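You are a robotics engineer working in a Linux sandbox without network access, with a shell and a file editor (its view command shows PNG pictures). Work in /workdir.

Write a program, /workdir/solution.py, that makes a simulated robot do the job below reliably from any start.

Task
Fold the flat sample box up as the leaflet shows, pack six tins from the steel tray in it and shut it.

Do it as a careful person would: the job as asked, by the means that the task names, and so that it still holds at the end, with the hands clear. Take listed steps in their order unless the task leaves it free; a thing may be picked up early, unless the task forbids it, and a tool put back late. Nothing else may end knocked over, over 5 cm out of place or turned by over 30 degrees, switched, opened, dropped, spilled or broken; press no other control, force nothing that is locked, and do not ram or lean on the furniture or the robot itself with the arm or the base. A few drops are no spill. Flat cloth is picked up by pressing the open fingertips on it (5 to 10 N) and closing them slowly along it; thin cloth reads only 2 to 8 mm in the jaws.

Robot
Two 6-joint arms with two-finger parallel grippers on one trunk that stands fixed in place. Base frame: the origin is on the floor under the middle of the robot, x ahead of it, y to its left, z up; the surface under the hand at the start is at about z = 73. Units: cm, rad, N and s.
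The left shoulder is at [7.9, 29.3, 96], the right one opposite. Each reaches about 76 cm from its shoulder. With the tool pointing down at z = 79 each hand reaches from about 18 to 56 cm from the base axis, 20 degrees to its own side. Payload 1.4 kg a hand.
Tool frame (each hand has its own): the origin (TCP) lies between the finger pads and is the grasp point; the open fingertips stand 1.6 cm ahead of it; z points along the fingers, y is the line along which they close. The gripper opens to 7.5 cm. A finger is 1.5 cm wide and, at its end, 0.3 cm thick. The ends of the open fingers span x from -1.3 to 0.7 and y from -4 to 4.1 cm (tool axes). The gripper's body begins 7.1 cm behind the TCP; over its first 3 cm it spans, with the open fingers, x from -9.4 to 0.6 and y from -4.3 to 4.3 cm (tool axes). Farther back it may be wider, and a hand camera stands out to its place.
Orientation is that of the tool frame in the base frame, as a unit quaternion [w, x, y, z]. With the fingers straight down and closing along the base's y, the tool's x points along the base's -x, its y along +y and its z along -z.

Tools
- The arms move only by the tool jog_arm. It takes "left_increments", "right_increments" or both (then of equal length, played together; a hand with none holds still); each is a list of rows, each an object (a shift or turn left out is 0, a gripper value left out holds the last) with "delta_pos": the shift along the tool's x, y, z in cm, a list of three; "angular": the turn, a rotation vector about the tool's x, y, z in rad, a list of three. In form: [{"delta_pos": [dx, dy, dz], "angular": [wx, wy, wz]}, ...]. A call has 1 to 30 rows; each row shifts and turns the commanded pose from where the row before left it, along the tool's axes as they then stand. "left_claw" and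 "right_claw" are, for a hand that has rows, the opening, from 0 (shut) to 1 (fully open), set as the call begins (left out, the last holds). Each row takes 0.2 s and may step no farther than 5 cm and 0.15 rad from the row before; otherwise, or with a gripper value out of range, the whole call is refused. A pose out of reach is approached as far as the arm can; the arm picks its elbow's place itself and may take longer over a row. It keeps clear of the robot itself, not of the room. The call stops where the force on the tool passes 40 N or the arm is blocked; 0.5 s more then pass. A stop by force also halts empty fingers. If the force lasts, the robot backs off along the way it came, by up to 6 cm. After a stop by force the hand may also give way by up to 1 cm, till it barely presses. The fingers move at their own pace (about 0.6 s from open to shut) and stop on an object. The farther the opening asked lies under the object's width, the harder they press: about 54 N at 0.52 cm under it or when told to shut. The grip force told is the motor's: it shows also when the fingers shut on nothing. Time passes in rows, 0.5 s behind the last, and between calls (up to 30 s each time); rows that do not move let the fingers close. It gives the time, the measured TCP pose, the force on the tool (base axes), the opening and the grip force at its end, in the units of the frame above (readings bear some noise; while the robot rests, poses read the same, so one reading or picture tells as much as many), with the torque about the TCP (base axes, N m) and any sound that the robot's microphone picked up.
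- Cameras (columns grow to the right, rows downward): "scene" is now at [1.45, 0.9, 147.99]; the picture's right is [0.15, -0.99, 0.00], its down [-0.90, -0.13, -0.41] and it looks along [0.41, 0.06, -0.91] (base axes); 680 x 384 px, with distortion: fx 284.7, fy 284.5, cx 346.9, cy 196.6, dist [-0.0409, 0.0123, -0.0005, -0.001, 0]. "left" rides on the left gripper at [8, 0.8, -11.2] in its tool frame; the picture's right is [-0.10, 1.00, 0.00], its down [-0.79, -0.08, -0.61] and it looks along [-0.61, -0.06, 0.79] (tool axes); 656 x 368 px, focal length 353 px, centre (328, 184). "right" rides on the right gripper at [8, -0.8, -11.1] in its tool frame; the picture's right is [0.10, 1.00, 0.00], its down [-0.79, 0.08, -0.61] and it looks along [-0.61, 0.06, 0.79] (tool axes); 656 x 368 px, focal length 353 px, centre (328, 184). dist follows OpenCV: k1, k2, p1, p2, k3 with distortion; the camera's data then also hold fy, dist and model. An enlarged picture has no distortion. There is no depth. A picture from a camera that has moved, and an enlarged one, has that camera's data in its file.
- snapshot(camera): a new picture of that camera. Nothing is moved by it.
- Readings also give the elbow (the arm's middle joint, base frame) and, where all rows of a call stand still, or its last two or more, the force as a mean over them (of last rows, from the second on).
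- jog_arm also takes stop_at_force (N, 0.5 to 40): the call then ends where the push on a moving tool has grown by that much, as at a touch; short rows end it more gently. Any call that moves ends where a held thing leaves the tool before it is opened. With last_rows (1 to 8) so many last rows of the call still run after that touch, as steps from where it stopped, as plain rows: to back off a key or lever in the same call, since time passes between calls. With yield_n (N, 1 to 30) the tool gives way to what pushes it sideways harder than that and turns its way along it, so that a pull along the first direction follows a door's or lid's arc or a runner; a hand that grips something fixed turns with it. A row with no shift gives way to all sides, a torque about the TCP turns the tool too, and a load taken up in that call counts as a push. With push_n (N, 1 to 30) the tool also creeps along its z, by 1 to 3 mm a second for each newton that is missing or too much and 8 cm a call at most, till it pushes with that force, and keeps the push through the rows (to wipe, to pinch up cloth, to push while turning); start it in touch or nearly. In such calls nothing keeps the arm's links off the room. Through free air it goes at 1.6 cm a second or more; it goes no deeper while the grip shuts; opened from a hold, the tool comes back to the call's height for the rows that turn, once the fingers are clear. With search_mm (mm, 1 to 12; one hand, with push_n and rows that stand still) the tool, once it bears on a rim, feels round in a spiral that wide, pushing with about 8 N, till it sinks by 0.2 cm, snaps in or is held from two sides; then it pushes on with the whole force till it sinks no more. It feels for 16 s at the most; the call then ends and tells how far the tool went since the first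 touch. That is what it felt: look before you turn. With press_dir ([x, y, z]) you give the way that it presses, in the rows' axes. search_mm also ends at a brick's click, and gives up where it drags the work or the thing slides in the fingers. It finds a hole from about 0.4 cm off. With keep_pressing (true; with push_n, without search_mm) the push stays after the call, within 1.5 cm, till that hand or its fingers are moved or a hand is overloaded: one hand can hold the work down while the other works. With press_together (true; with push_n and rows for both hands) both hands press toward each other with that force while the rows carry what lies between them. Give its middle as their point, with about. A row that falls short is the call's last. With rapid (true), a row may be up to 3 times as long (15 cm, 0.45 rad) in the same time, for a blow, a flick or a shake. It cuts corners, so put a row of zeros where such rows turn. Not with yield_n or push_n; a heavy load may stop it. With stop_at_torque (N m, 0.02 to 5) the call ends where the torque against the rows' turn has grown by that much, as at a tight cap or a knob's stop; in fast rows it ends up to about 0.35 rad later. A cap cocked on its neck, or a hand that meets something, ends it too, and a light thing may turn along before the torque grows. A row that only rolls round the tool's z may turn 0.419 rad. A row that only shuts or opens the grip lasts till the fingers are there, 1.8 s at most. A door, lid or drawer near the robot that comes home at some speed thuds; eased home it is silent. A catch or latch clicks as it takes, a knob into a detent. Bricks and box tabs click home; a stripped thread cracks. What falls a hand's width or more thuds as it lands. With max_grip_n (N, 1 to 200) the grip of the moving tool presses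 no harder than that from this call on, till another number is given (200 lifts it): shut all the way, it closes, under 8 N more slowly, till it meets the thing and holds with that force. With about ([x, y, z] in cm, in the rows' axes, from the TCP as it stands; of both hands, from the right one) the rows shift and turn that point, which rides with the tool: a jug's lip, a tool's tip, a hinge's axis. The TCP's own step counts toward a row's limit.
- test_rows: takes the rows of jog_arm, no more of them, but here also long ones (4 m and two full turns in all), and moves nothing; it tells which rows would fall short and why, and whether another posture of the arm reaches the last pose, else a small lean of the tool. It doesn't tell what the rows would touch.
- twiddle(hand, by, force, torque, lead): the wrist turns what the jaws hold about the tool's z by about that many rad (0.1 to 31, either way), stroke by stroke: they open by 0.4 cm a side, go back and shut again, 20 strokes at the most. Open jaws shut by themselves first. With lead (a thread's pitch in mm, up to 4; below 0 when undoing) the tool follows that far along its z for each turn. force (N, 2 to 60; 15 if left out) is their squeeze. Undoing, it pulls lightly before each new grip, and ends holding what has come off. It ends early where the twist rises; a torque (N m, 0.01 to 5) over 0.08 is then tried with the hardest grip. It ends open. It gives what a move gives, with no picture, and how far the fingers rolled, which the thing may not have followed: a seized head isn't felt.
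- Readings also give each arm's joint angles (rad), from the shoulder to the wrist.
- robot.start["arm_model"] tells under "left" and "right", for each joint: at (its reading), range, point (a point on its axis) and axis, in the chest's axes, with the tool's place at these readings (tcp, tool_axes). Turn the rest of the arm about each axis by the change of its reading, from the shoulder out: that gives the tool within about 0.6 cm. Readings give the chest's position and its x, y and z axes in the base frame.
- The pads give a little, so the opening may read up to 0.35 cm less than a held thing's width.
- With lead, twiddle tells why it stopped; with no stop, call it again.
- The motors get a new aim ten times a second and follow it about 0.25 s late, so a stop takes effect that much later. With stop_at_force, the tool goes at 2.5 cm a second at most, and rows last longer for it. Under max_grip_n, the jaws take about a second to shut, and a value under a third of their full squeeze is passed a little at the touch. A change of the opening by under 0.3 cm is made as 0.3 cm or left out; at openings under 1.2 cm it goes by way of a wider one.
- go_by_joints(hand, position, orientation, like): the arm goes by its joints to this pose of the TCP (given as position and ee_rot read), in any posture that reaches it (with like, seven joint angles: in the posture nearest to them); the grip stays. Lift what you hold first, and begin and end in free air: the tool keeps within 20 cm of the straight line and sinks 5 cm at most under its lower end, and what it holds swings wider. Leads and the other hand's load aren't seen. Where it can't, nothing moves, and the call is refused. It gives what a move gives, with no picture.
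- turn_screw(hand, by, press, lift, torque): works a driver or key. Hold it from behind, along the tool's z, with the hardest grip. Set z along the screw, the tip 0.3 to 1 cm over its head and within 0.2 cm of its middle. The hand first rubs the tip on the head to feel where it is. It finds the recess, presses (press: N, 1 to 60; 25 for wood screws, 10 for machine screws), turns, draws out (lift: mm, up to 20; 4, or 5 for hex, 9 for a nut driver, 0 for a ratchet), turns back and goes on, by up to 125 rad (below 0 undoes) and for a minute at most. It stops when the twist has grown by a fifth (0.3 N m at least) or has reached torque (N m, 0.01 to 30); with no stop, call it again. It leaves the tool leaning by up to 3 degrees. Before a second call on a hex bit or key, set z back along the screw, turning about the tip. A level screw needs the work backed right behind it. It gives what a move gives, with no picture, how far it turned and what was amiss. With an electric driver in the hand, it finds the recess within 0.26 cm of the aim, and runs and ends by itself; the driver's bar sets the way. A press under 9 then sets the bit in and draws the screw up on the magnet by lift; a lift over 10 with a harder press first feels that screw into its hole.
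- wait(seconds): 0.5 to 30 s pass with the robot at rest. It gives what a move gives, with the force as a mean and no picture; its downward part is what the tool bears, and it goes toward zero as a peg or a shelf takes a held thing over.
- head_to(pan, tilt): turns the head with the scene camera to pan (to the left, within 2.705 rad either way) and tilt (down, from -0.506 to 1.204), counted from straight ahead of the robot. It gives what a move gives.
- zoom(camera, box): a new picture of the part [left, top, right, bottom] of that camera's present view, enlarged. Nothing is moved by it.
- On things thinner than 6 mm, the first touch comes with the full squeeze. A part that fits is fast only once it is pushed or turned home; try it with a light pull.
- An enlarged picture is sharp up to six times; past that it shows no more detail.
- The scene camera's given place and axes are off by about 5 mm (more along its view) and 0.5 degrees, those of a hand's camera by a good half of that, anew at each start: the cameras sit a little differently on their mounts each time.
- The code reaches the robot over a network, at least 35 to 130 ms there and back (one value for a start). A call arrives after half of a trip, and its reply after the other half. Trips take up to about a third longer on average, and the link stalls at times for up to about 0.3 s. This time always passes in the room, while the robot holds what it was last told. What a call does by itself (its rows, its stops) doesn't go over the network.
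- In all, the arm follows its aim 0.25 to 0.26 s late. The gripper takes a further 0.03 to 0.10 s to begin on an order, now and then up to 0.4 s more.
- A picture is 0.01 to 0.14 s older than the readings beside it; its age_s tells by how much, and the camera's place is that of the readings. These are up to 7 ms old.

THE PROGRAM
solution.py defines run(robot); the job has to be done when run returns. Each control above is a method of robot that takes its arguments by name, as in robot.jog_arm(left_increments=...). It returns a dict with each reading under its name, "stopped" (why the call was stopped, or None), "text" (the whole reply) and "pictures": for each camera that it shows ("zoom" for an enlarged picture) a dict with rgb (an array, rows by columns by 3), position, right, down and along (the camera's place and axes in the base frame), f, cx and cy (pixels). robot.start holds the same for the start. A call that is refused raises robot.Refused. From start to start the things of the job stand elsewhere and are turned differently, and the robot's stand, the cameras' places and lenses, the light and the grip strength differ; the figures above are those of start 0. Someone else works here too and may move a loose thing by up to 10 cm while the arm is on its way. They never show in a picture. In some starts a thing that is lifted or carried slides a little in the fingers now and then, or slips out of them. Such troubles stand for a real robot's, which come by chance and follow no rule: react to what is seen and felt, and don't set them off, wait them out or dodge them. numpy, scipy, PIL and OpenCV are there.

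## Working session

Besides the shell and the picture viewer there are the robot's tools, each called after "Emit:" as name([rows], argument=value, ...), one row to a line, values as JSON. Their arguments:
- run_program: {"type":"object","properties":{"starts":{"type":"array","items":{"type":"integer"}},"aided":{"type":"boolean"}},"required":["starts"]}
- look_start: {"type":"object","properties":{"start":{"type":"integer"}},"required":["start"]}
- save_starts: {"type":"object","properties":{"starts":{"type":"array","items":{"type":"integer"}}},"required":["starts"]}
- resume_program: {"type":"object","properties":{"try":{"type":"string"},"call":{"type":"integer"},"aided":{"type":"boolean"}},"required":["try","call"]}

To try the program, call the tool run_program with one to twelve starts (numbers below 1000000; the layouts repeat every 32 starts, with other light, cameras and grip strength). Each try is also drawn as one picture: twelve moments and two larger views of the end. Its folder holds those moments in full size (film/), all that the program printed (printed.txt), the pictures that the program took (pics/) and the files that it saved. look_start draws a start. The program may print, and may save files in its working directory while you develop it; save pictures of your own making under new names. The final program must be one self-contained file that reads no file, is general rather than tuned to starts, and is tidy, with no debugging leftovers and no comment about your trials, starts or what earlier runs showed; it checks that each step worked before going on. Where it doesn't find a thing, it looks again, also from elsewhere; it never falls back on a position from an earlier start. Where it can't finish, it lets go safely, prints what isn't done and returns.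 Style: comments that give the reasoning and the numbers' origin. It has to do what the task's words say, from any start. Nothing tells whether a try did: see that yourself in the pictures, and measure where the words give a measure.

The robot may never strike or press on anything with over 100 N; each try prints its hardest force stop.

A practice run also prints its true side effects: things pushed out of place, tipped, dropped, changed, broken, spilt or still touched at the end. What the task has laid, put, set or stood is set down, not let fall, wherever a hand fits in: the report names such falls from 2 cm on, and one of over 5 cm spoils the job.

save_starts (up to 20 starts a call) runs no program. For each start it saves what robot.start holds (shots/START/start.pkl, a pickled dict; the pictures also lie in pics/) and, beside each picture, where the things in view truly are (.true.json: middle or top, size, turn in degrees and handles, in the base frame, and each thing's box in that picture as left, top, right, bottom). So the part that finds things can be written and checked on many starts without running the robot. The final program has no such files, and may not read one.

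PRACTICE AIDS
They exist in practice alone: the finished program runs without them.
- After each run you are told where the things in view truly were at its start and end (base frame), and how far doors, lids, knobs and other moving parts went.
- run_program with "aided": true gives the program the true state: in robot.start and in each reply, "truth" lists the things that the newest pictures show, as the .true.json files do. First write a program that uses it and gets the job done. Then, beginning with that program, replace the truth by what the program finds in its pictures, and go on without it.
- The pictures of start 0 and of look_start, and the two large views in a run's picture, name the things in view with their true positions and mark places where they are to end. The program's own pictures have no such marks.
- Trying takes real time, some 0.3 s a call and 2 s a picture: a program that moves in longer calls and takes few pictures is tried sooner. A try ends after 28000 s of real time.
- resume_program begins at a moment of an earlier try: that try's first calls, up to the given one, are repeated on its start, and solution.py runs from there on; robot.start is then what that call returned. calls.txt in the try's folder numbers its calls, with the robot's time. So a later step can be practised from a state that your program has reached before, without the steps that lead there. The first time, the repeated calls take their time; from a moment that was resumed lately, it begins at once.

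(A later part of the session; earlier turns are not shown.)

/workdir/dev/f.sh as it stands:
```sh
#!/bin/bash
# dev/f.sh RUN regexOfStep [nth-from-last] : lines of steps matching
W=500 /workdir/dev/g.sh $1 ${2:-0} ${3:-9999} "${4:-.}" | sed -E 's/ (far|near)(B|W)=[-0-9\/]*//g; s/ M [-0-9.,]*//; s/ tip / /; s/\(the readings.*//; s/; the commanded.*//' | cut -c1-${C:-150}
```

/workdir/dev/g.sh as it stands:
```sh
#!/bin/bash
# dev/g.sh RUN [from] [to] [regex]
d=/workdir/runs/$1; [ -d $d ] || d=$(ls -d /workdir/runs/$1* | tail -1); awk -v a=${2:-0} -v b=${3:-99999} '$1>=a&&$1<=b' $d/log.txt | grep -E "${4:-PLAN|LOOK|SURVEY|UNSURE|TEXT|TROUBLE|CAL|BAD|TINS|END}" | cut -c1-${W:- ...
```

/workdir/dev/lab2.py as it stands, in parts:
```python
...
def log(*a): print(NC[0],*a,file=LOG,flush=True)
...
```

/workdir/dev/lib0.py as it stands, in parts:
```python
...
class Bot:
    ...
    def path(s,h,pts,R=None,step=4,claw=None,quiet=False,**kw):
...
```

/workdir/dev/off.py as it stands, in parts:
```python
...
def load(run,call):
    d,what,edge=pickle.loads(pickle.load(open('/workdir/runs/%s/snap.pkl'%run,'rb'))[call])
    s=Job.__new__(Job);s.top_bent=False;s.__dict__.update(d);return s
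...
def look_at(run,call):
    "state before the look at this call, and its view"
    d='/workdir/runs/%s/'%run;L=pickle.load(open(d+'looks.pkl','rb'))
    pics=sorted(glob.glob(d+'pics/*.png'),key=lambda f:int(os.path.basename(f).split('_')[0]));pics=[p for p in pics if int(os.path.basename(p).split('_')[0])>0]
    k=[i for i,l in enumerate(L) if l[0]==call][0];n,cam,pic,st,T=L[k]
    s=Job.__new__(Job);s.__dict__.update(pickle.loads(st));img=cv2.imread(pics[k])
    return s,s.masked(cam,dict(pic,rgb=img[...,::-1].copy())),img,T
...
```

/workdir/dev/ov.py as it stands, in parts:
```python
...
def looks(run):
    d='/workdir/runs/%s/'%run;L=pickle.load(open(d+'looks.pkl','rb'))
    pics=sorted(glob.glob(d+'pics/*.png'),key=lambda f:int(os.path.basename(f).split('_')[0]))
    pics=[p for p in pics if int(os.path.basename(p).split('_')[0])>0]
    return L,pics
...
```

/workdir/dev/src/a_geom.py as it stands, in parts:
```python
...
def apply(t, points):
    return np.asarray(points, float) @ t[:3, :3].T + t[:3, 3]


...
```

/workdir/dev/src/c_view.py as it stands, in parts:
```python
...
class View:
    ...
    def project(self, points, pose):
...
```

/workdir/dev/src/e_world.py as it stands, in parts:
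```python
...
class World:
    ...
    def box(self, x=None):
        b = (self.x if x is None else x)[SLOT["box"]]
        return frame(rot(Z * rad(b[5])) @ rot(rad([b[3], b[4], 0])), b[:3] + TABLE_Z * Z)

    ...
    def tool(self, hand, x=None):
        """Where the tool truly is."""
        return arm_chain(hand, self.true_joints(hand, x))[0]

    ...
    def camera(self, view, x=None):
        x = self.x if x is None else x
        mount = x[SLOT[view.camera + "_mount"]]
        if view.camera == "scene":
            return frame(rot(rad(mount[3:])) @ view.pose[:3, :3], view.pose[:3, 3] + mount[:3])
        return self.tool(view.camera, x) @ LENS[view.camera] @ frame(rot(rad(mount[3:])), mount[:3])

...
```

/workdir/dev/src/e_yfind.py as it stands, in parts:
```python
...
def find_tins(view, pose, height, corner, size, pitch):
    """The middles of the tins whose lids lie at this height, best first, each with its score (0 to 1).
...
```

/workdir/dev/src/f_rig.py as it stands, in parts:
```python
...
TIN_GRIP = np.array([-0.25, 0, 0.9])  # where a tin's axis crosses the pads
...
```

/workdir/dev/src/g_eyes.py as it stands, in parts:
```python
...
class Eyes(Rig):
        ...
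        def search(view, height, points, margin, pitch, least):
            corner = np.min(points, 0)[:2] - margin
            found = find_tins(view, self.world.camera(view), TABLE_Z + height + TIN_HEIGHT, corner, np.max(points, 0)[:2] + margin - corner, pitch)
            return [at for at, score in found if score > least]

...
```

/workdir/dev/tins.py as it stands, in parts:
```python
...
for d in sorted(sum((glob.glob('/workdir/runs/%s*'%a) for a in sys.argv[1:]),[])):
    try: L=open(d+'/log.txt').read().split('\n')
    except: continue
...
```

```bash
cd /workdir; C=220 dev/f.sh 066_start8 735 742;echo; C=220 dev/f.sh 066_start8 810 820; echo; C=220 dev/f.sh 066_start8 831 850; echo; dev/f.sh 066_start3 744 749; echo;  dev/f.sh 066_start7 788 800; cat > dev/t.py <<'E'
exec(open('/workdir/dev/off.py').read())
ims=[]
for run,call in (('066_start8',735),('066_start8',810),('066_start8',842),('066_start3',744),('066_start28',648),('066_start15',602)):
    L=pickle.load(open('/workdir/runs/%s/looks.pkl'%run,'rb'))
    l=min((l for l in L if l[0]>call and l[1]!='scene'),key=lambda l:l[0]);print(run,l[0],l[2].get('age_s'))
    s,view,img,T=look_at(run,l[0])
    pose=s.world.camera(view)
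    for t in s.room.loose:
        ring=t+[0,0,1.1]+2.05*np.array([[np.cos(a),np.sin(a),0] for a in np.linspace(0,6.3,30)])
        for p in view.project(ring,pose): cv2.circle(img,tuple(map(int,p)),1,(0,0,255),-1)
    ims.append(img)
cv2.imwrite('/tmp/o.png',np.vstack([np.hstack(ims[:2]),np.hstack(ims[2:4]),np.hstack(ims[4:])]))
L=pickle.load(open('/workdir/runs/066_start12/looks.pkl','rb'));print([(l[0],l[2].get('age_s')) for l in L if l[0] in(642,653,687)])
E
python3 dev/t.py
```

```text
735 r 0.5,2.7,7.4 z 0.64,0.12,-0.76 e 0.2,0.0,-0.1 F 4,1,-3 w 5.05 0
735 SET 0.01,2.71,1.40
735 PLAN take left 58.5,16.7,74.5 z 0.25,0.04,-0.97 y -0.17,0.98,0.00
736 r -13.1,-24.5,24.2 z -0.00,0.00,-1.00 e 0.2,0.1,-0.2 F -2,2,-3 w 5.05 0
737 l 20.4,34.3,5.3 z 0.24,0.03,-0.97 e -0.8,0.4,-0.8 F 2,-1,-3 w 6.59 0
738 l 22.0,33.6,6.9 z 0.28,0.01,-0.96 e 0.6,-0.3,0.9 F -11,4,0 w 6.59 0
739 SEEN 3 ['1.19,0.04']
740 TEXT ['stopped in row 2 (left hand): the force on the tool passed its limit at 40 N 
740 l 20.2,34.4,1.8 z 0.17,0.03,-0.98 e 0.0,0.0,0.0 F 6,-3,-2 w 6.59 0
740 TROUBLE stopped in row 2 (left hand): the force on the tool passed its limit at 40 N 
741 l 20.2,34.4,1.6 z 0.17,0.03,-0.98 e 0.1,-0.0,-0.2 F 8,-3,-1 w 7.5 0
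742 l 17.6,35.5,5.7 z 0.16,0.04,-0.99 e -0.2,0.1,-0.4 F 11,-5,-0 w 7.5 0

810 r 0.4,-3.3,7.3 z 0.64,0.01,-0.77 e 0.3,-0.0,-0.3 F -0,0,-5 w 5.05 0
810 SET -0.21,-3.13,1.40
810 PLAN take left 58.5,17.6,74.5 z 0.00,0.00,-1.00 y 0.77,-0.64,0.00
811 r -13.6,-23.9,24.2 z -0.00,0.00,-1.00 e 0.5,-0.1,-0.2 F -5,4,-4 w 5.05 0
812 l 23.6,34.0,6.1 z 0.01,-0.01,-1.00 e 0.0,-0.2,0.0 F -8,5,2 w 6.65 0
813 SEEN 3 ['0.50,-0.07']
814 l 24.1,33.7,4.2 z 0.01,-0.01,-1.00 e 0.1,-0.3,-0.1 F -8,5,-0 w 6.65 0
815 l 23.9,34.1,1.0 z -0.01,0.00,-1.00 e -0.0,-0.2,-0.1 F -8,5,1 w 6.65 0
816 l 24.3,34.0,1.4 z 0.00,0.00,-1.00 e 0.3,-0.3,0.3 F -8,4,1 w 4.45 42
817 l 24.3,33.9,4.4 z 0.01,-0.00,-1.00 e 0.2,-0.1,0.0 F -8,5,1 w 4.45 42
817 TAKEN -0.42,-0.00,1.52
818 TEXT ['stopped in row 2 (left hand): the force on the tool passed its limit at 40 N 
818 l 25.5,33.3,5.0 z 0.05,-0.03,-1.00 e 0.0,0.0,0.0 F -2,2,-1 w 4.45 42
818 TROUBLE stopped in row 2 (left hand): the force on the tool passed its limit at 40 N 
819 TEXT ['stopped in row 3 (left hand): the force on the tool passed its limit at 40 N 
819 l 25.0,33.5,4.8 z 0.04,-0.02,-1.00 e 0.0,0.0,0.0 F 9,-4,-1 w 4.45 42
820 TEXT ['stopped in row 3 (left hand): the force on the tool passed its limit at 40 N 
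820 l 24.7,33.8,4.0 z 0.02,-0.01,-1.00 e 0.0,0.0,0.0 F -4,1,-6 w 4.45 42

831 TINS 6 edge 23.8 tray 50,18,148 stand ['66,-52,96,1'] loose 3 packed ['4.8,-3.2', '-0.1,2.8', '-1.1,-3.4']
831 PLAN -6,-3:r 6,3:r -6,3:r
831 PLAN take left 59.0,17.3,74.5 z 0.04,-0.25,-0.97 y -0.98,-0.17,0.00
832 l 23.0,33.2,6.8 z 0.02,-0.26,-0.97 e 0.1,-0.1,0.6 F 7,-2,-1 w 6.55 0
833 SEEN 3 ['-0.55,0.09']
834 l 22.3,33.5,4.9 z 0.01,-0.26,-0.97 e -0.1,0.2,0.4 F 10,-2,-2 w 6.55 0
835 l 22.7,33.4,1.6 z 0.01,-0.26,-0.97 e 0.2,0.1,0.7 F -11,3,1 w 6.55 0
836 l 22.6,33.2,1.6 z 0.01,-0.27,-0.96 e 0.2,-0.0,0.8 F -7,1,2 w 4.46 42
837 l 22.5,33.6,4.8 z 0.00,-0.27,-0.96 e 0.1,0.1,0.3 F -0,-1,-3 w 4.46 41
837 TAKEN -0.62,0.00,1.56
838 l -0.1,19.9,5.1 z -0.24,-0.06,-0.97 e 0.2,-0.1,0.5 F -4,3,-0 w 4.46 42
839 l -0.2,19.9,2.4 z -0.24,-0.06,-0.97 e 0.1,-0.1,0.8 F -0,-1,2 w 4.46 43
840 l -0.4,19.9,1.3 z -0.26,-0.05,-0.96 e 0.1,-0.2,1.4 F -4,6,11 w 4.46 42
841 l -0.5,20.2,0.4 z -0.27,-0.04,-0.96 e -0.0,-0.0,0.5 F 3,-3,0 w 5.57 0
842 l -0.2,20.0,6.3 z -0.25,-0.05,-0.97 e 0.1,0.0,0.4 F -4,4,-1 w 5.57 0
842 PLAN take right 38.8,0.0,74.1 z 0.00,0.00,-1.00 y -0.17,0.98,0.00
843 l -2.2,58.9,24.1 z 0.01,-0.02,-1.00 e -0.0,-0.1,-0.3 F 5,-0,3 w 5.57 0
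844 r 0.2,20.0,6.0 z 0.00,0.00,-1.00 e 0.4,-0.1,0.2 F -3,-2,1 w 6.55 0
845 SEEN 3 ['2.56,-0.44']
846 r 2.8,19.2,4.0 z 0.01,0.01,-1.00 e 0.5,0.0,0.0 F -10,-5,1 w 6.55 0
847 r 2.1,19.0,0.5 z -0.00,-0.00,-1.00 e 0.4,-0.1,-0.2 F -8,-5,1 w 6.55 0
848 r 2.1,19.0,0.5 z -0.00,-0.01,-1.00 e 0.4,-0.1,-0.2 F -4,-1,0 w 0.04 0
849 r 2.4,19.3,3.8 z -0.00,-0.01,-1.00 e 0.2,0.1,-0.2 F -5,-3,-1 w 0.04 0
849 TROUBLE the tin is not in the jaws ['pack', 'take_tin', 'feel_tin']
850 r 2.8,19.4,4.0 z 0.01,-0.00,-1.00 e 0.4,0.1,0.1 F -7,-4,1 w 0.04 0

744 r 0.1,-3.5,7.2 z 0.00,-0.00,-1.00 e 0.3,-0.2,-0.3 F -0,1,-3 w 5.08 0
744 SET 0.02,-3.31,1.40
744 PLAN take left 50.7,25.8,74.5 z 0.00,0.00,-1.00 y 1.00,0.00,0.00
745 r -11.7,-22.4,24.2 z 0.00,-0.00,-1.00 e 0.1,0.0,-0.2 F -0,-0,-3 w 5.08 0
746 l 14.9,47.1,6.2 z 0.00,0.00,-1.00 e 0.0,-0.0,0.1 F -8,2,0 w 6.57 0
747 SEEN 3 ['1.24,0.11']
748 l 16.0,46.9,4.5 z -0.00,0.00,-1.00 e -0.0,-0.1,0.1 F -8,2,1 w 6.57 0
749 l 16.1,47.1,2.4 z 0.00,0.01,-1.00 e 0.0,-0.1,1.4 F -3,-4,21 w 6.53 0
749 TROUBLE a finger came down on something ['pack', 'pass_on', 'take_tin']

788 SEEN 3 ['-0.25,0.19']
789 r 1.0,17.7,4.0 z -0.00,0.00,-1.00 e -0.0,-0.1,-0.1 F -1,-2,2 w 6.55 0
790 r 0.9,17.9,0.7 z -0.00,0.00,-1.00 e -0.1,0.0,-0.1 F 0,0,2 w 6.55 0
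791 r 0.9,17.9,0.7 z -0.00,0.00,-1.00 e -0.1,-0.1,-0.2 F -0,-1,2 w 4.49 41
792 r 1.0,17.7,3.5 z -0.01,-0.00,-1.00 e 0.0,-0.0,-0.5 F 1,0,-3 w 4.49 40
792 TAKEN -0.17,-0.00,1.18
792 PLAN set right -5.5,2.6,1.4 z 0.00,-0.00,-1.00 y 0.11,0.99,-0.00
793 r -5.8,2.7,7.3 z -0.01,-0.00,-1.00 e 0.0,0.0,-0.1 F -3,-1,-1 w 4.49 42
794 check r 70/78 w16/275 s55 box 42.6,-23.2,6.2 42.3,-23.3,6.0 front=90/89 rim=85/91 inner=94/89 flap=55 far=89/89 farF=89 near=89/89 nearF=89/90
794 SEEN 9 ['4.98,3.09', '-5.70,-3.09']
794 SEEN 1.5 []
795 r -5.7,2.6,4.2 z -0.00,-0.01,-1.00 e 0.1,-0.0,-0.0 F -0,-0,2 w 4.49 42
796 r -5.8,2.5,2.6 z -0.01,-0.00,-1.00 e -0.0,-0.1,0.8 F 0,-0,20 w 4.47 41
796 TROUBLE the tin came down on something ['pack', 'set_tin']
797 r 0.1,17.2,1.4 z -0.00,-0.00,-1.00 e 0.0,-0.0,-0.1 F -0,1,1 w 4.47 41
798 r 0.1,17.3,0.6 z -0.00,-0.00,-1.00 e 0.0,-0.0,-0.0 F 1,2,4 w 4.47 41
799 r 0.1,17.3,0.7 z -0.00,-0.00,-1.00 e 0.0,-0.0,0.1 F -0,-0,-0 w 5.56 0
800 r 0.0,17.3,5.2 z -0.01,-0.01,-1.00 e -0.0,-0.0,-0.5 F -1,-1,-2 w 5.56 0
066_start8 739 0.098
066_start8 813 0.088
066_start8 845 0.098
066_start3 747 0.023
066_start28 650 0.132
066_start15 604 0.122
[(642, 0.066), (653, 0.084), (687, 0.087)]
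```

View /tmp/o.png

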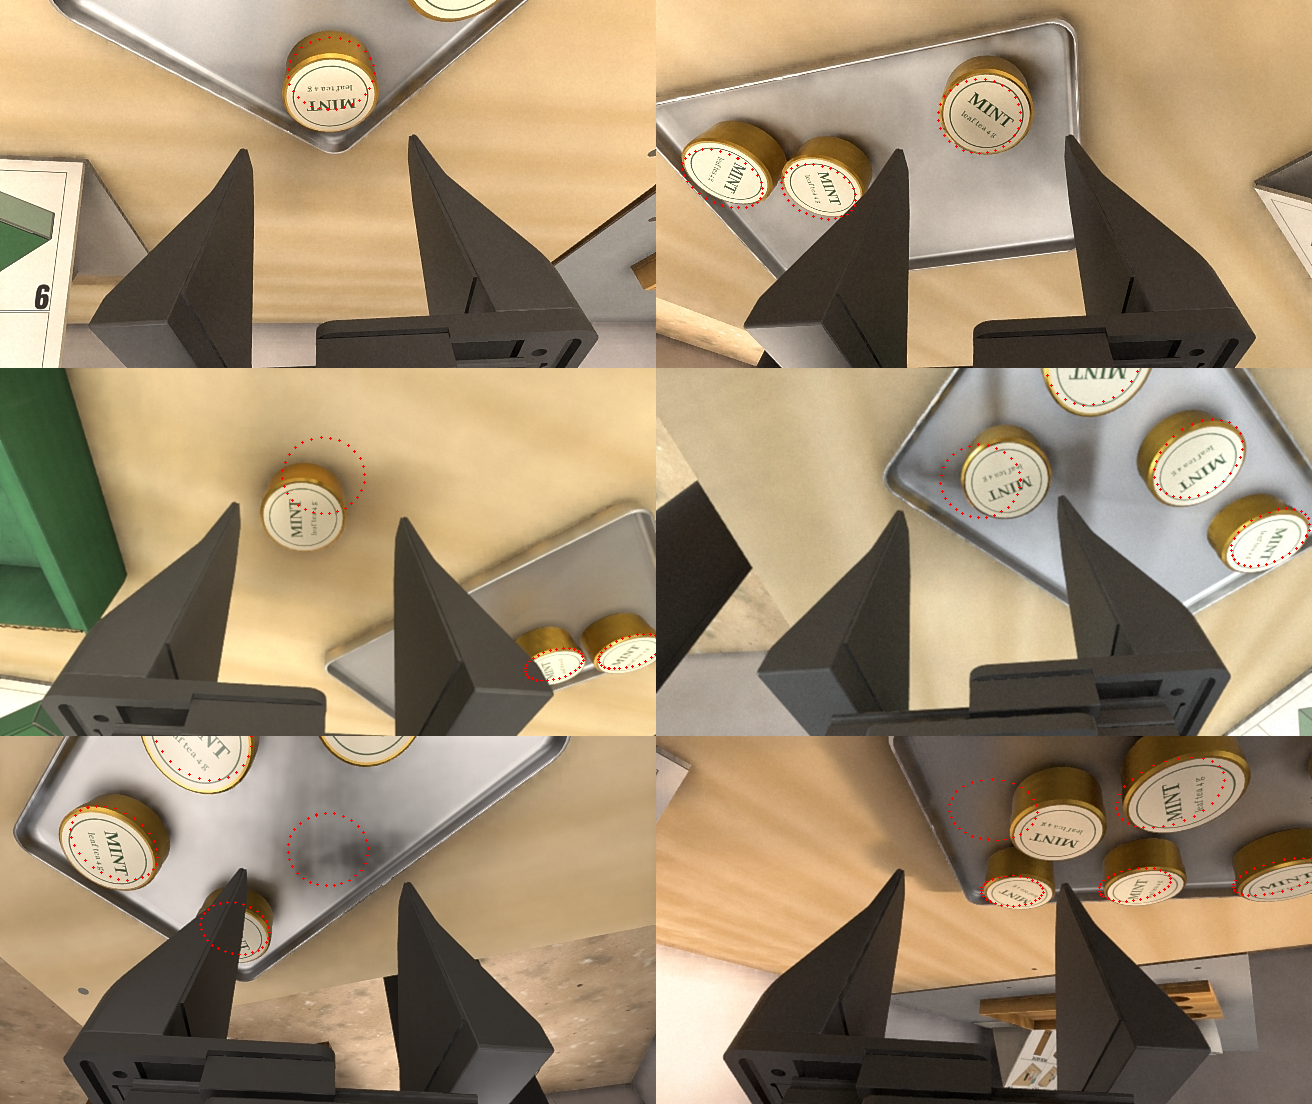

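```bash
cd /workdir; cat > dev/t.py <<'E'
exec(open('/workdir/dev/off.py').read())
import re
for d in sorted(glob.glob('/workdir/runs/06[56]_*')):
    run=os.path.basename(d)
    try: L=pickle.load(open(d+'/looks.pkl','rb'))
    except Exception as e: continue
    lines=open(d+'/log.txt').read().split('\n');step=''
    for i,l in enumerate(lines):
        if ' STEP ' in l: step=l.split(' STEP ')[1].split(' t=')[0]
        m=re.search(r"^(\d+) TEXT.*\((\w+) hand\): the force on the tool passed",l)
        if m:
            call,hand=int(m[1]),m[2];c=[x for x in L if x[0]<=call and x[1]==hand]
            if not c: continue
            st=pickle.loads(c[-1][3]);q=st['world'].joints[hand]
            tr=[x for x in lines[i:i+4] if 'TROUBLE' in x];
            prev=[x for x in lines[i-3:i] if ' tip ' in x][-1:]
            print(run,call,hand[0],step[:28],'bend %.2f q4 %.2f'%(q[2]-.24,q[4]),'+%d'%(call-c[-1][0]),re.findall(r'\d+ N',l)[1:2],tr[0].split('[')[-1][:50] if tr else '', re.sub(r' z .* F',' F',prev[0].split(' M ')[0])[4:]+' w'+prev[0].split(' w ')[1] if prev else '')
E
python3 dev/t.py | cut -c1-190
```

```text
065_start0 34 r raising the near side bend 2.26 q4 1.56 +5 [] 'raise_side', 'fold_in_jaws', 'pinch', 'set_jaws',  tip -12.1,0.1,-0.2 F 3,1,25 w7.46 0
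065_start0 54 r raising the near side bend 2.26 q4 1.56 +10 [] 'raise_side', 'fold_in_jaws', 'pinch', 'set_jaws',  tip -11.9,-0.1,-0.2 F -1,0,22 w7.49 0
065_start0 72 r raising the near side bend 2.27 q4 1.56 +9 [] 'raise_side', 'fold_in_jaws', 'pinch', 'set_jaws',  tip -12.5,-0.0,-0.2 F 0,-0,24 w7.46 0
065_start0 88 r raising the near side bend 2.27 q4 1.56 +7 [] 'raise_side', 'fold_in_jaws', 'pinch', 'set_jaws',  tip -12.6,0.0,-0.2 F 1,0,22 w7.42 0
065_start0 106 r raising the near side bend 2.28 q4 1.56 +9 [] 'raise_side', 'fold_in_jaws', 'pinch', 'set_jaws', r tip -12.7,0.0,-0.2 F -1,1,25 w7.46 0
065_start0 122 r raising the near side bend 2.28 q4 1.56 +7 [] 'raise_side', 'fold_in_jaws', 'pinch', 'set_jaws', r tip -12.6,-0.0,-0.2 F 3,-0,23 w7.46 0
065_start0 513 r folding the far wing in bend 0.64 q4 1.57 +13 [] 'fold_in_jaws', 'pinch', 'play'] r tip 8.1,-21.5,0.8 F -4,2,27 w6.19 7
065_start0 542 r folding the far wing in bend 1.14 q4 1.55 +7 [] 'fold_in_jaws', 'pinch', 'play'] r tip 6.9,-21.4,-0.2 F -2,0,22 w5.0 5
065_start10 31 r raising the near side bend 2.18 q4 1.58 +5 [] 'raise_side', 'fold_in_jaws', 'pinch', 'set_jaws',  tip -11.9,-0.0,0.1 F -2,-0,26 w7.46 0
065_start13 162 r raising the far side bend 1.23 q4 1.57 +7 [] 'raise_side', 'fold_in_jaws', 'pinch', 'play'] r tip 6.2,-0.1,1.2 F -3,-0,27 w4.95 0
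065_start2 60 r raising the near side bend 1.88 q4 1.52 +5 [] 'raise_side', 'fold_in_jaws', 'pinch', 'play']  tip -11.2,-0.0,0.4 F 2,1,21 w6.67 4
065_start23 126 r raising the far side bend 1.02 q4 1.56 +6 [] 'raise_side', 'fold_in_jaws', 'pinch', 'play'] r tip 10.4,0.1,-0.0 F 1,0,21 w6.69 4
065_start30 540 r folding the near wing in bend 1.72 q4 1.55 +5 [] 'fold_in_jaws', 'pinch', 'play'] r tip -8.1,-19.5,0.6 F 0,-2,25 w5.93 0
065_start30 563 r folding the near wing in bend 1.70 q4 1.54 +5 [] 'fold_in_jaws', 'pinch', 'play'] r tip -7.5,-19.4,0.7 F 0,0,25 w5.95 1
065_start30 564 r folding the near wing in bend 1.70 q4 1.54 +6 []  r tip -4.3,-20.6,2.1 F 6,-2,12 w5.02 1
065_start30 586 r folding the near wing in bend 1.69 q4 1.70 +5 [] 'fold_in_jaws', 'pinch', 'play'] r tip -7.5,-19.9,0.7 F -1,-0,20 w5.95 0
065_start6 35 r raising the near side bend 1.99 q4 1.55 +8 [] 'raise_side', 'fold_in_jaws', 'pinch', 'set_jaws',  tip -11.8,0.1,-0.2 F 0,-1,22 w7.51 1
065_start6 141 r raising the far side bend 1.01 q4 1.54 +5 [] 'raise_side', 'fold_in_jaws', 'pinch', 'set_jaws', r tip 10.4,0.0,0.0 F -4,-0,21 w7.51 0
065_start9 37 r raising the near side bend 2.26 q4 1.55 +9 [] 'raise_side', 'fold_in_jaws', 'pinch', 'set_jaws',  tip -12.0,0.1,-0.1 F 2,1,22 w7.44 0
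065_start9 54 r raising the near side bend 2.25 q4 1.55 +8 [] 'raise_side', 'fold_in_jaws', 'pinch', 'set_jaws',  tip -12.5,0.3,-0.1 F 3,1,23 w7.42 0
066_start1 591 r folding the near wing in bend 1.83 q4 1.54 +9 [] 'fold_in_jaws', 'pinch', 'bear', 'play'] r tip -10.7,-21.1,-0.2 F 4,1,22 w7.5 0
066_start15 130 r raising the far side bend 1.02 q4 1.54 +8 [] 'raise_side', 'fold_in_jaws', 'pinch', 'bear', 'pl r tip 8.4,-0.1,0.8 F 2,-1,24 w4.62 0
066_start21 37 r raising the near side bend 1.90 q4 1.59 +8 [] 'raise_side', 'fold_in_jaws', 'pinch', 'bear', 'pl  tip -11.5,0.0,-0.1 F -2,-0,22 w7.18 0
066_start21 616 r folding the near wing in bend 2.08 q4 1.53 +10 [] 'fold_in_jaws', 'pinch', 'bear', 'play'] r tip -10.9,-21.4,-0.3 F 4,1,20 w7.49 0
066_start27 59 r raising the near side bend 1.61 q4 1.52 +5 [] 'raise_side', 'fold_in_jaws', 'pinch', 'bear', 'pl  tip -10.8,-0.2,0.5 F -2,-2,26 w7.15 0
066_start27 132 r raising the far side bend 0.52 q4 1.55 +6 [] 'raise_side', 'fold_in_jaws', 'pinch', 'bear', 'pl r tip 11.0,-0.2,0.5 F -3,-1,22 w7.21 15
066_start27 180 r raising the far side bend 0.37 q4 1.34 +9 [] 'raise_side', 'fold_in_jaws', 'pinch', 'bear', 'pl r tip 11.4,3.0,0.2 F 3,0,19 w6.64 11
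066_start3 156 r raising the far side bend 1.08 q4 1.59 +8 [] 'raise_side', 'fold_in_jaws', 'pinch', 'bear', 'pl r tip 8.6,0.1,1.0 F 0,-1,25 w5.02 2
066_start3 199 r raising the far side bend 1.08 q4 1.58 +9 [] 'raise_side', 'fold_in_jaws', 'pinch', 'bear', 'pl r tip 7.0,-0.1,1.3 F -2,1,23 w4.82 0
066_start3 587 r folding the flap in bend 1.05 q4 1.55 +4 [] 'fold_in_jaws', 'pinch', 'bear', 'play'] r tip -2.9,-27.7,0.1 F 2,2,26 w7.46 0
066_start5 201 r raising the far side bend 1.25 q4 1.54 +14 [] 'raise_side', 'fold_in_jaws', 'pinch', 'play'] r tip 4.4,-0.0,-0.1 F 1,1,29 w3.49 5
066_start7 78 r raising the near side bend 1.80 q4 1.62 +8 [] 'raise_side', 'fold_in_jaws', 'pinch', 'bear', 'pl  tip -9.4,-0.2,1.7 F 2,-2,29 w5.61 9
066_start8 73 r raising the near side bend 2.08 q4 1.57 +6 [] 'raise_side', 'fold_in_jaws', 'pinch', 'bear', 'pl  tip -10.8,0.2,0.5 F -2,1,22 w7.14 0
066_start8 87 r raising the near side bend 2.08 q4 1.55 +6 [] 'raise_side', 'fold_in_jaws', 'pinch', 'bear', 'pl  tip -11.1,0.4,0.5 F -3,-0,25 w7.12 0
066_start8 740 l packing the tins bend 0.36 q4 1.67 +1 [] 'pack', 'pass_on', 'take_tin', 'move', 'play'] l tip 22.0,33.6,6.9 F -11,4,0 w6.59 0
066_start8 818 l packing the tins bend 0.35 q4 1.55 +5 [] 'pack', 'pass_on', 'carry', 'move', 'play'] l tip 24.3,33.9,4.4 F -8,5,1 w4.45 42
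066_start8 819 l packing the tins bend 0.35 q4 1.55 +6 []  l tip 25.5,33.3,5.0 F -2,2,-1 w4.45 42
066_start8 820 l packing the tins bend 0.35 q4 1.55 +7 []  l tip 25.0,33.5,4.8 F 9,-4,-1 w4.45 42
```

```bash
cd /workdir; python3 - <<'E'
import json,glob,numpy as np
for n in range(32):
    T=json.load(open(glob.glob('/workdir/shots/%d/pics/*scene*.true.json'%n)[0]))
    T=T if isinstance(T,list) else T.get('things',T)
    tins=[t for t in T if 'tin' in t['name'] and 'box' not in t['name']]
    P=np.array([t.get('centre',t.get('top'))[:2] for t in tins]).reshape(-1,2)
    rl=np.hypot(P[:,0]-6,P[:,1]-30);rr=np.hypot(P[:,0]-6,P[:,1]+30)
    print(n,len(P),' '.join('%.0f/%.0f'%(a,b) for a,b in sorted(zip(rl,rr),key=lambda p:-min(p))))
E
```

```text
0 6 42/66 42/52 41/59 35/65 34/50 34/57
1 6 47/71 45/76 40/66 38/71 33/60 30/66
2 6 46/78 42/80 41/71 37/63 36/72 31/65
3 6 62/80 58/72 56/79 52/72 51/79 45/72
4 6 50/61 47/66 45/71 44/55 40/60 38/66
5 6 50/60 48/66 48/72 43/55 41/62 40/68
6 6 60/81 58/85 53/75 51/79 46/69 43/73
7 6 57/72 52/74 51/64 46/57 46/66 40/59
8 6 55/71 53/63 48/69 45/61 41/68 38/61
9 6 45/59 42/64 40/70 38/53 35/59 33/66
10 6 49/55 49/62 41/52 41/60 34/50 34/58
11 6 37/68 34/60 30/68 27/60 24/69 20/61
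12 6 57/69 53/73 50/62 47/66 44/56 40/60
13 6 49/66 47/58 46/51 42/65 39/57 39/49
14 6 55/71 55/77 48/67 47/73 40/63 40/70
15 6 49/67 49/60 42/64 41/57 34/63 33/55
16 6 43/71 42/76 36/66 35/72 29/61 27/67
17 6 50/67 49/72 43/62 41/67 36/57 34/63
18 6 50/69 47/62 44/54 44/69 40/62 37/54
19 6 58/77 54/69 52/77 51/62 47/69 44/62
20 6 57/70 54/75 53/79 50/64 47/69 45/74
21 6 40/53 38/60 33/50 30/57 26/47 23/54
22 6 52/77 52/71 45/73 44/67 37/70 37/63
23 6 48/55 47/62 47/68 40/52 39/59 39/66
24 6 42/61 40/67 35/56 32/62 29/51 25/58
25 6 55/72 54/77 54/82 48/66 46/72 46/78
26 6 63/70 58/63 57/71 54/55 52/64 47/57
27 6 63/70 59/62 56/69 53/62 50/70 46/62
28 6 53/58 49/50 46/59 42/52 41/62 36/55
29 6 58/72 57/77 51/66 49/71 44/61 42/66
30 6 50/48 46/53 44/42 39/48 39/37 34/43
31 6 61/77 57/69 54/76 50/69 48/76 44/68
```

```bash
cd /workdir; cat > dev/t.py <<'E'
exec(open('/workdir/dev/off.py').read())
ims=[]
for run,call in (('066_start12',717),('066_start7',794),('066_start28',692),('066_start3',765),('066_start15',647),('066_start1',886)):
    L=pickle.load(open('/workdir/runs/%s/looks.pkl'%run,'rb'))
    l=min((l for l in L if l[0]>=call-1 and l[1]!='scene'),key=lambda l:l[0]);print(run,l[0],l[2].get('age_s'))
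    s,view,img,T=look_at(run,l[0])
    pose=s.world.camera(view)
    for t in [apply(s.world.tool(h),TIN_GRIP) for h in s.carrying]+[apply(s.world.box(),p) for p in s.room.packed]:
        ring=t+[0,0,1.1]+2.05*np.array([[np.cos(a),np.sin(a),0] for a in np.linspace(0,6.3,30)])
        for p in view.project(ring,pose): cv2.circle(img,tuple(map(int,p)),1,(0,0,255),-1)
    img[view.bare>0]=img[view.bare>0]*0.8+np.array([40,0,0])
    ims.append(img)
cv2.imwrite('/tmp/o.png',np.vstack([np.hstack(ims[:2]),np.hstack(ims[2:4]),np.hstack(ims[4:])]))
E
python3 dev/t.py
```

```text
066_start12 717 0.086
066_start7 794 0.136
066_start28 694 0.123
066_start3 766 0.034
066_start15 649 0.109
066_start1 889 0.032
```

View /tmp/o.png

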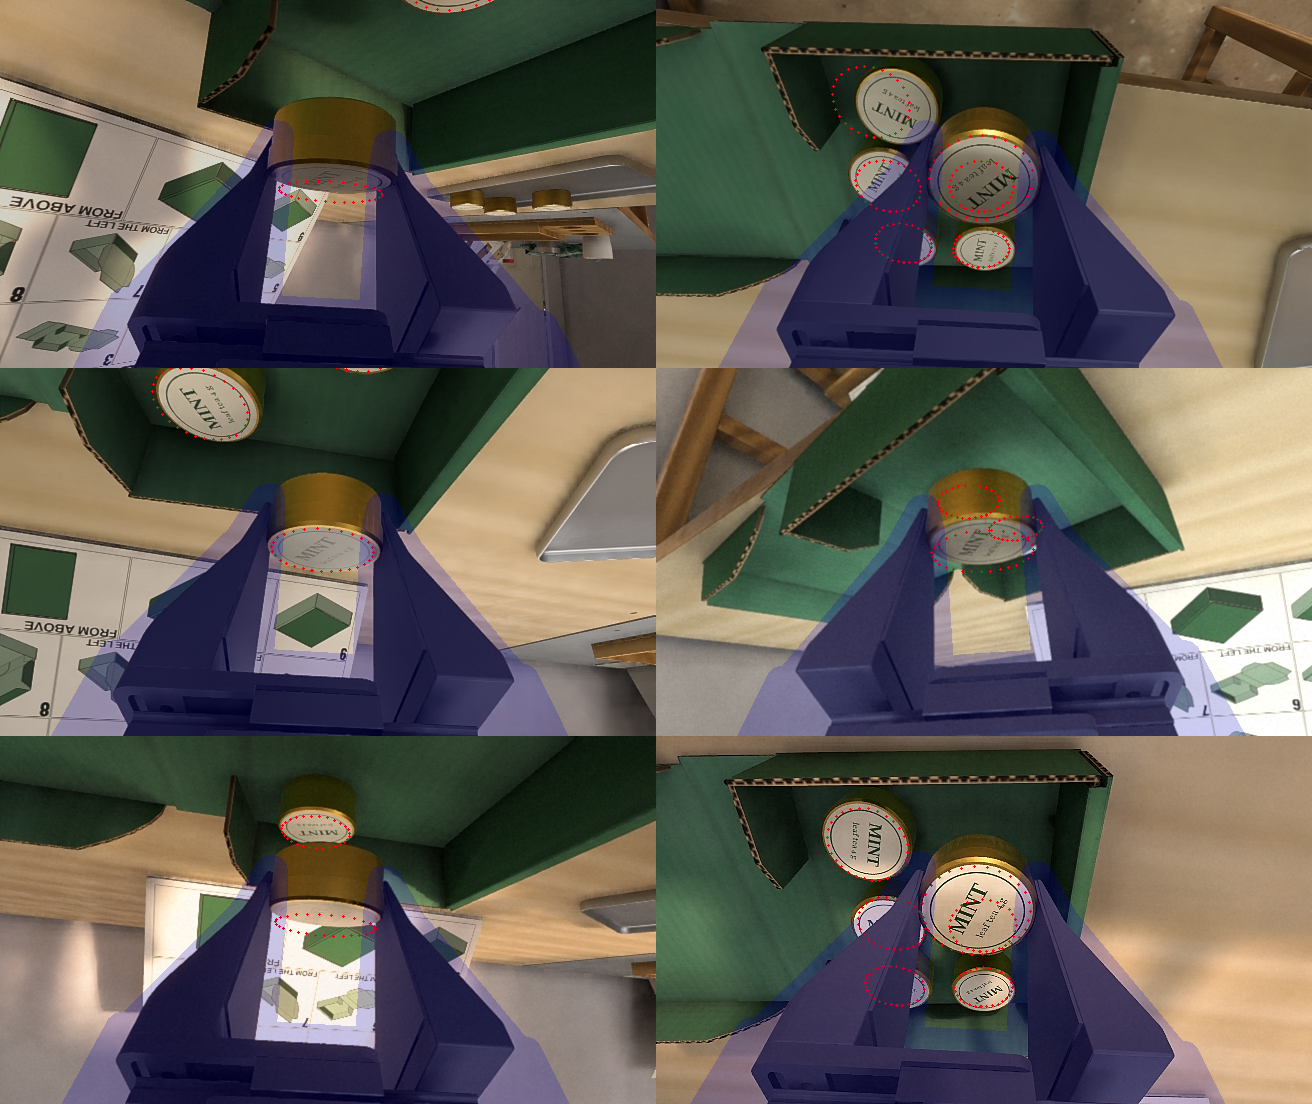

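```bash
cd /workdir; cat > dev/t.py <<'E'
exec(open('/workdir/dev/off.py').read())
import re
from multiprocessing import Pool
def one(a):
    run,call,tin,lab=a
    L=pickle.load(open('/workdir/runs/%s/looks.pkl'%run,'rb'))
    l=min((l for l in L if l[0]>call and l[1]!='scene'),key=lambda l:l[0])
    s,view,img,T=look_at(run,l[0]);pose=s.world.camera(view);out=[]
    eye=pose[:3,3]
    for dz in (-1.2,-0.8,-0.4,0,0.4,0.8,1.2,1.6):
        f=find_tins(view,pose,tin[2]+1.1+dz,tin[:2]-6,[12,12],0.1)
        f=[(at,sc) for at,sc in f if np.linalg.norm((at-tin)[:2])<3.7]
        out.append('%2.0f'%(100*max(sc for at,sc in f)-1) if f else ' -')
    return '%s %d %s '%(run[4:],call,lab)+' '.join(out)
jobs=[]
for d in sorted(glob.glob('/workdir/runs/066_*')):
    for l in open(d+'/log.txt'):
        w=l.split()
        if 'PLAN take' in l:
            p=np.array(eval(w[4]));z=np.array(eval(w[6]));y=np.array(eval(w[8]));x=np.cross(y,z);t=np.degrees(np.arcsin(np.clip(x[2],-1,1)))
            if t<-20 or len(jobs)%4==0: jobs.append((os.path.basename(d),int(w[0]),p,'%s t%+3.0f'%(w[3][0],t)))
with Pool(4) as P:
    for r in P.map(one,jobs): print(r)
E
nproc; time python3 dev/t.py
```

```text
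2
start1 751 r t-28 84 90 95 98 98 97 93 83
start11 610 r t-28 50 63 78 90 95 95 91 83
start11 624 r t-28  - 53 65 77 83 82 77 63
start11 642 r t-28 54 63 76 85 87 85 76 60
start11 660 r t-40  -  -  -  -  -  -  -  -
start11 671 r t-40  -  -  -  -  -  -  -  -
start11 682 r t-40  -  -  -  -  -  -  -  -
start11 715 r t-40  -  -  -  -  -  -  -  -
start11 748 r t-40  -  -  -  -  -  -  -  -
start11 759 r t-40  -  -  -  -  -  -  -  -
start12 640 r t-40  -  -  -  -  -  -  -  -
start12 651 r t-40  - 58 70 88 96 98 95 82
start12 664 l t-28 83 92 97 98 97 94 85 72
start12 685 r t-28 56 69 81 90 96 97 97 94
start12 709 r t-40  -  - 57 71 86 93 90 81
start15 602 r t-28  -  -  - 95 98 98 97 92
start15 615 l t +0 88 93 96 97 97 95 90 83
start15 641 r t-40 53 66 83 91 93 90 78 53
start15 654 r t-28 60 69 78 81 80 73 60  -
start15 667 r t-28 63 76 86 94 96 95 89 76
start15 680 l t -0 88 93 94 94 93 87 79 67
start21 790 r t-28 54 67 83 93 97 98 97 92
start28 635 r t-28 66 78 87 93 94 93 88 78
start28 673 r t-28 62 74 85 89 90 86 78 65
start28 686 r t-28 54 69 81 87 89 87 80 68
start28 699 r t-40  - 55 73 85 90 89 80 61
start3 689 l t-28 61 77 87 90 90 88 80 68
start3 758 l t-28 53 69 80 84 85 83 77 67
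start3 771 l t-40 64 76 81 79 68  -  -  -
start7 679 r t-28 58 68 81 91 96 98 97 94
start7 692 r t-40  - 53 71 89 96 97 95 84
start7 706 l t-28 81 92 96 98 96 92 81 60
start7 718 r t +0 71 82 90 94 97 97 96 93
start7 758 r t-28 50 60 75 87 94 96 95 87
start8 721 r t-40  - 59 83 94 95 90 77 60
start8 751 r t-28  - 63 82 92 97 98 95 89
start8 771 l t +0 92 95 97 97 96 93 88 77
start8 796 r t-40  - 56 79 93 97 94 79 83
start8 885 r t-28 51 67 80 86 87 83 74 56
start8 912 r t-28 53 67 78 82 82 79 69 52
real	0m5.447s
user	0m9.921s
sys	0m0.220s
```

```bash
cd /workdir; sed -i 's/^def one(a):/import inspect\nsrcf=open("\/workdir\/dev\/src\/e_yfind.py").read();srcf=srcf[srcf.index("def find_tins"):].replace("[:12]","[:int(sys.argv[1])]").replace("> 0.5:","> 0.2:");exec(srcf)\ndef one(a):/; s/if t<-20 or len(jobs)%4==0/if t<-35 or len(jobs)%6==0 or w[0] in ("648","842")/' dev/t.py; python3 dev/t.py 12 > /tmp/a; python3 dev/t.py 18 | cut -d' ' -f5- > /tmp/b;  python3 dev/t.py 24 | cut -d' ' -f5- > /tmp/c; paste -d'|' /tmp/a /tmp/b /tmp/c
```

```text
start1 751 r t-28 84 90 95 98 98 97 93 83|89 93 97 98 98 97 95 89|91 95 97 98 99 98 96 91
start1 842 l t -0 87 92 95 95 94 90 84 73|-0 91 94 96 97 96 93 89 82|-0 93 95 97 97 97 94 91 86
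start11 660 r t-40 32 34  -  - 42 41 41 38|53 53 33  - 61 60 61 58|64 64 49  - 70 70 70 68
start11 671 r t-40 32 35  - 45 42 40 39 32|51 23  - 63 61 60 59 54|63 42 36 72 70 69 69 65
start11 682 r t-40 30  -  - 47 43 39 36 33|52 27  - 64 62 59 57 55|64 45 36 73 71 69 67 66
start11 715 r t-40 31 34  - 45 43 42 41 33| - 33  - 63 62 61 60 54| - 49 46 72 71 71 70 65
start11 748 r t-40 33  -  - 45 42 42 40 32|51  - 29 63 61 61 59 54|63  - 46 72 70 71 69 65
start11 759 r t-40 31 33  -  - 42 40 37 30|51 25 33  - 61 59 58 53|63  - 50 44 70 69 68 64
start12 640 r t-40  -  -  -  -  -  -  -  -|33 32 32 30 28  -  - 27|49 49 48 47 46  -  - 45
start12 651 r t-40 40 58 70 88 96 98 95 82|58 71 80 92 97 98 96 88|69 78 85 94 98 98 97 91
start12 709 r t-40 32  - 57 71 86 93 90 81|54 23 71 80 90 95 93 87|66 51 78 85 92 96 95 90
start15 641 r t-40 53 66 83 91 93 90 78 53|67 77 88 94 95 93 85 68|75 82 91 95 96 95 88 76
start15 654 r t-28 60 69 78 81 80 73 60 46|72 79 85 87 86 82 73 63|79 84 88 90 89 86 80 72
start28 648 r t +0 19  -  -  -  - 36 33 30|+0  -  -  -  -  - 55 52 51|+0  - 23 24 25 19 66 64 63
start28 699 r t-40 43 55 73 85 90 89 80 61|58 68 82 90 93 92 86 74|68 76 86 92 95 94 89 80
start3 771 l t-40 64 76 81 79 68 46 20  -|75 84 87 86 78 63 43  -|81 88 90 89 83 72 57 49
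start7 692 r t-40 41 53 71 89 96 97 95 84|56 68 81 92 97 98 96 89|67 76 85 94 98 98 97 92
start8 721 r t-40 37 59 83 94 95 90 77 60|56 73 88 96 96 93 84 73|67 79 91 97 97 94 88 79
start8 735 l t-15 58 67 76 86 93 96 97 96|72 78 84 90 95 97 98 97|78 83 87 92 96 98 98 98
start8 796 r t-40 40 56 79 93 97 94 79 83|57 70 86 95 98 96 85 88|67 77 89 96 98 96 89 91
start8 842 r t -0 75 85 91 93 93 91 87 81|-0 83 90 94 95 95 94 91 87|-0 87 92 95 96 96 95 93 90
```

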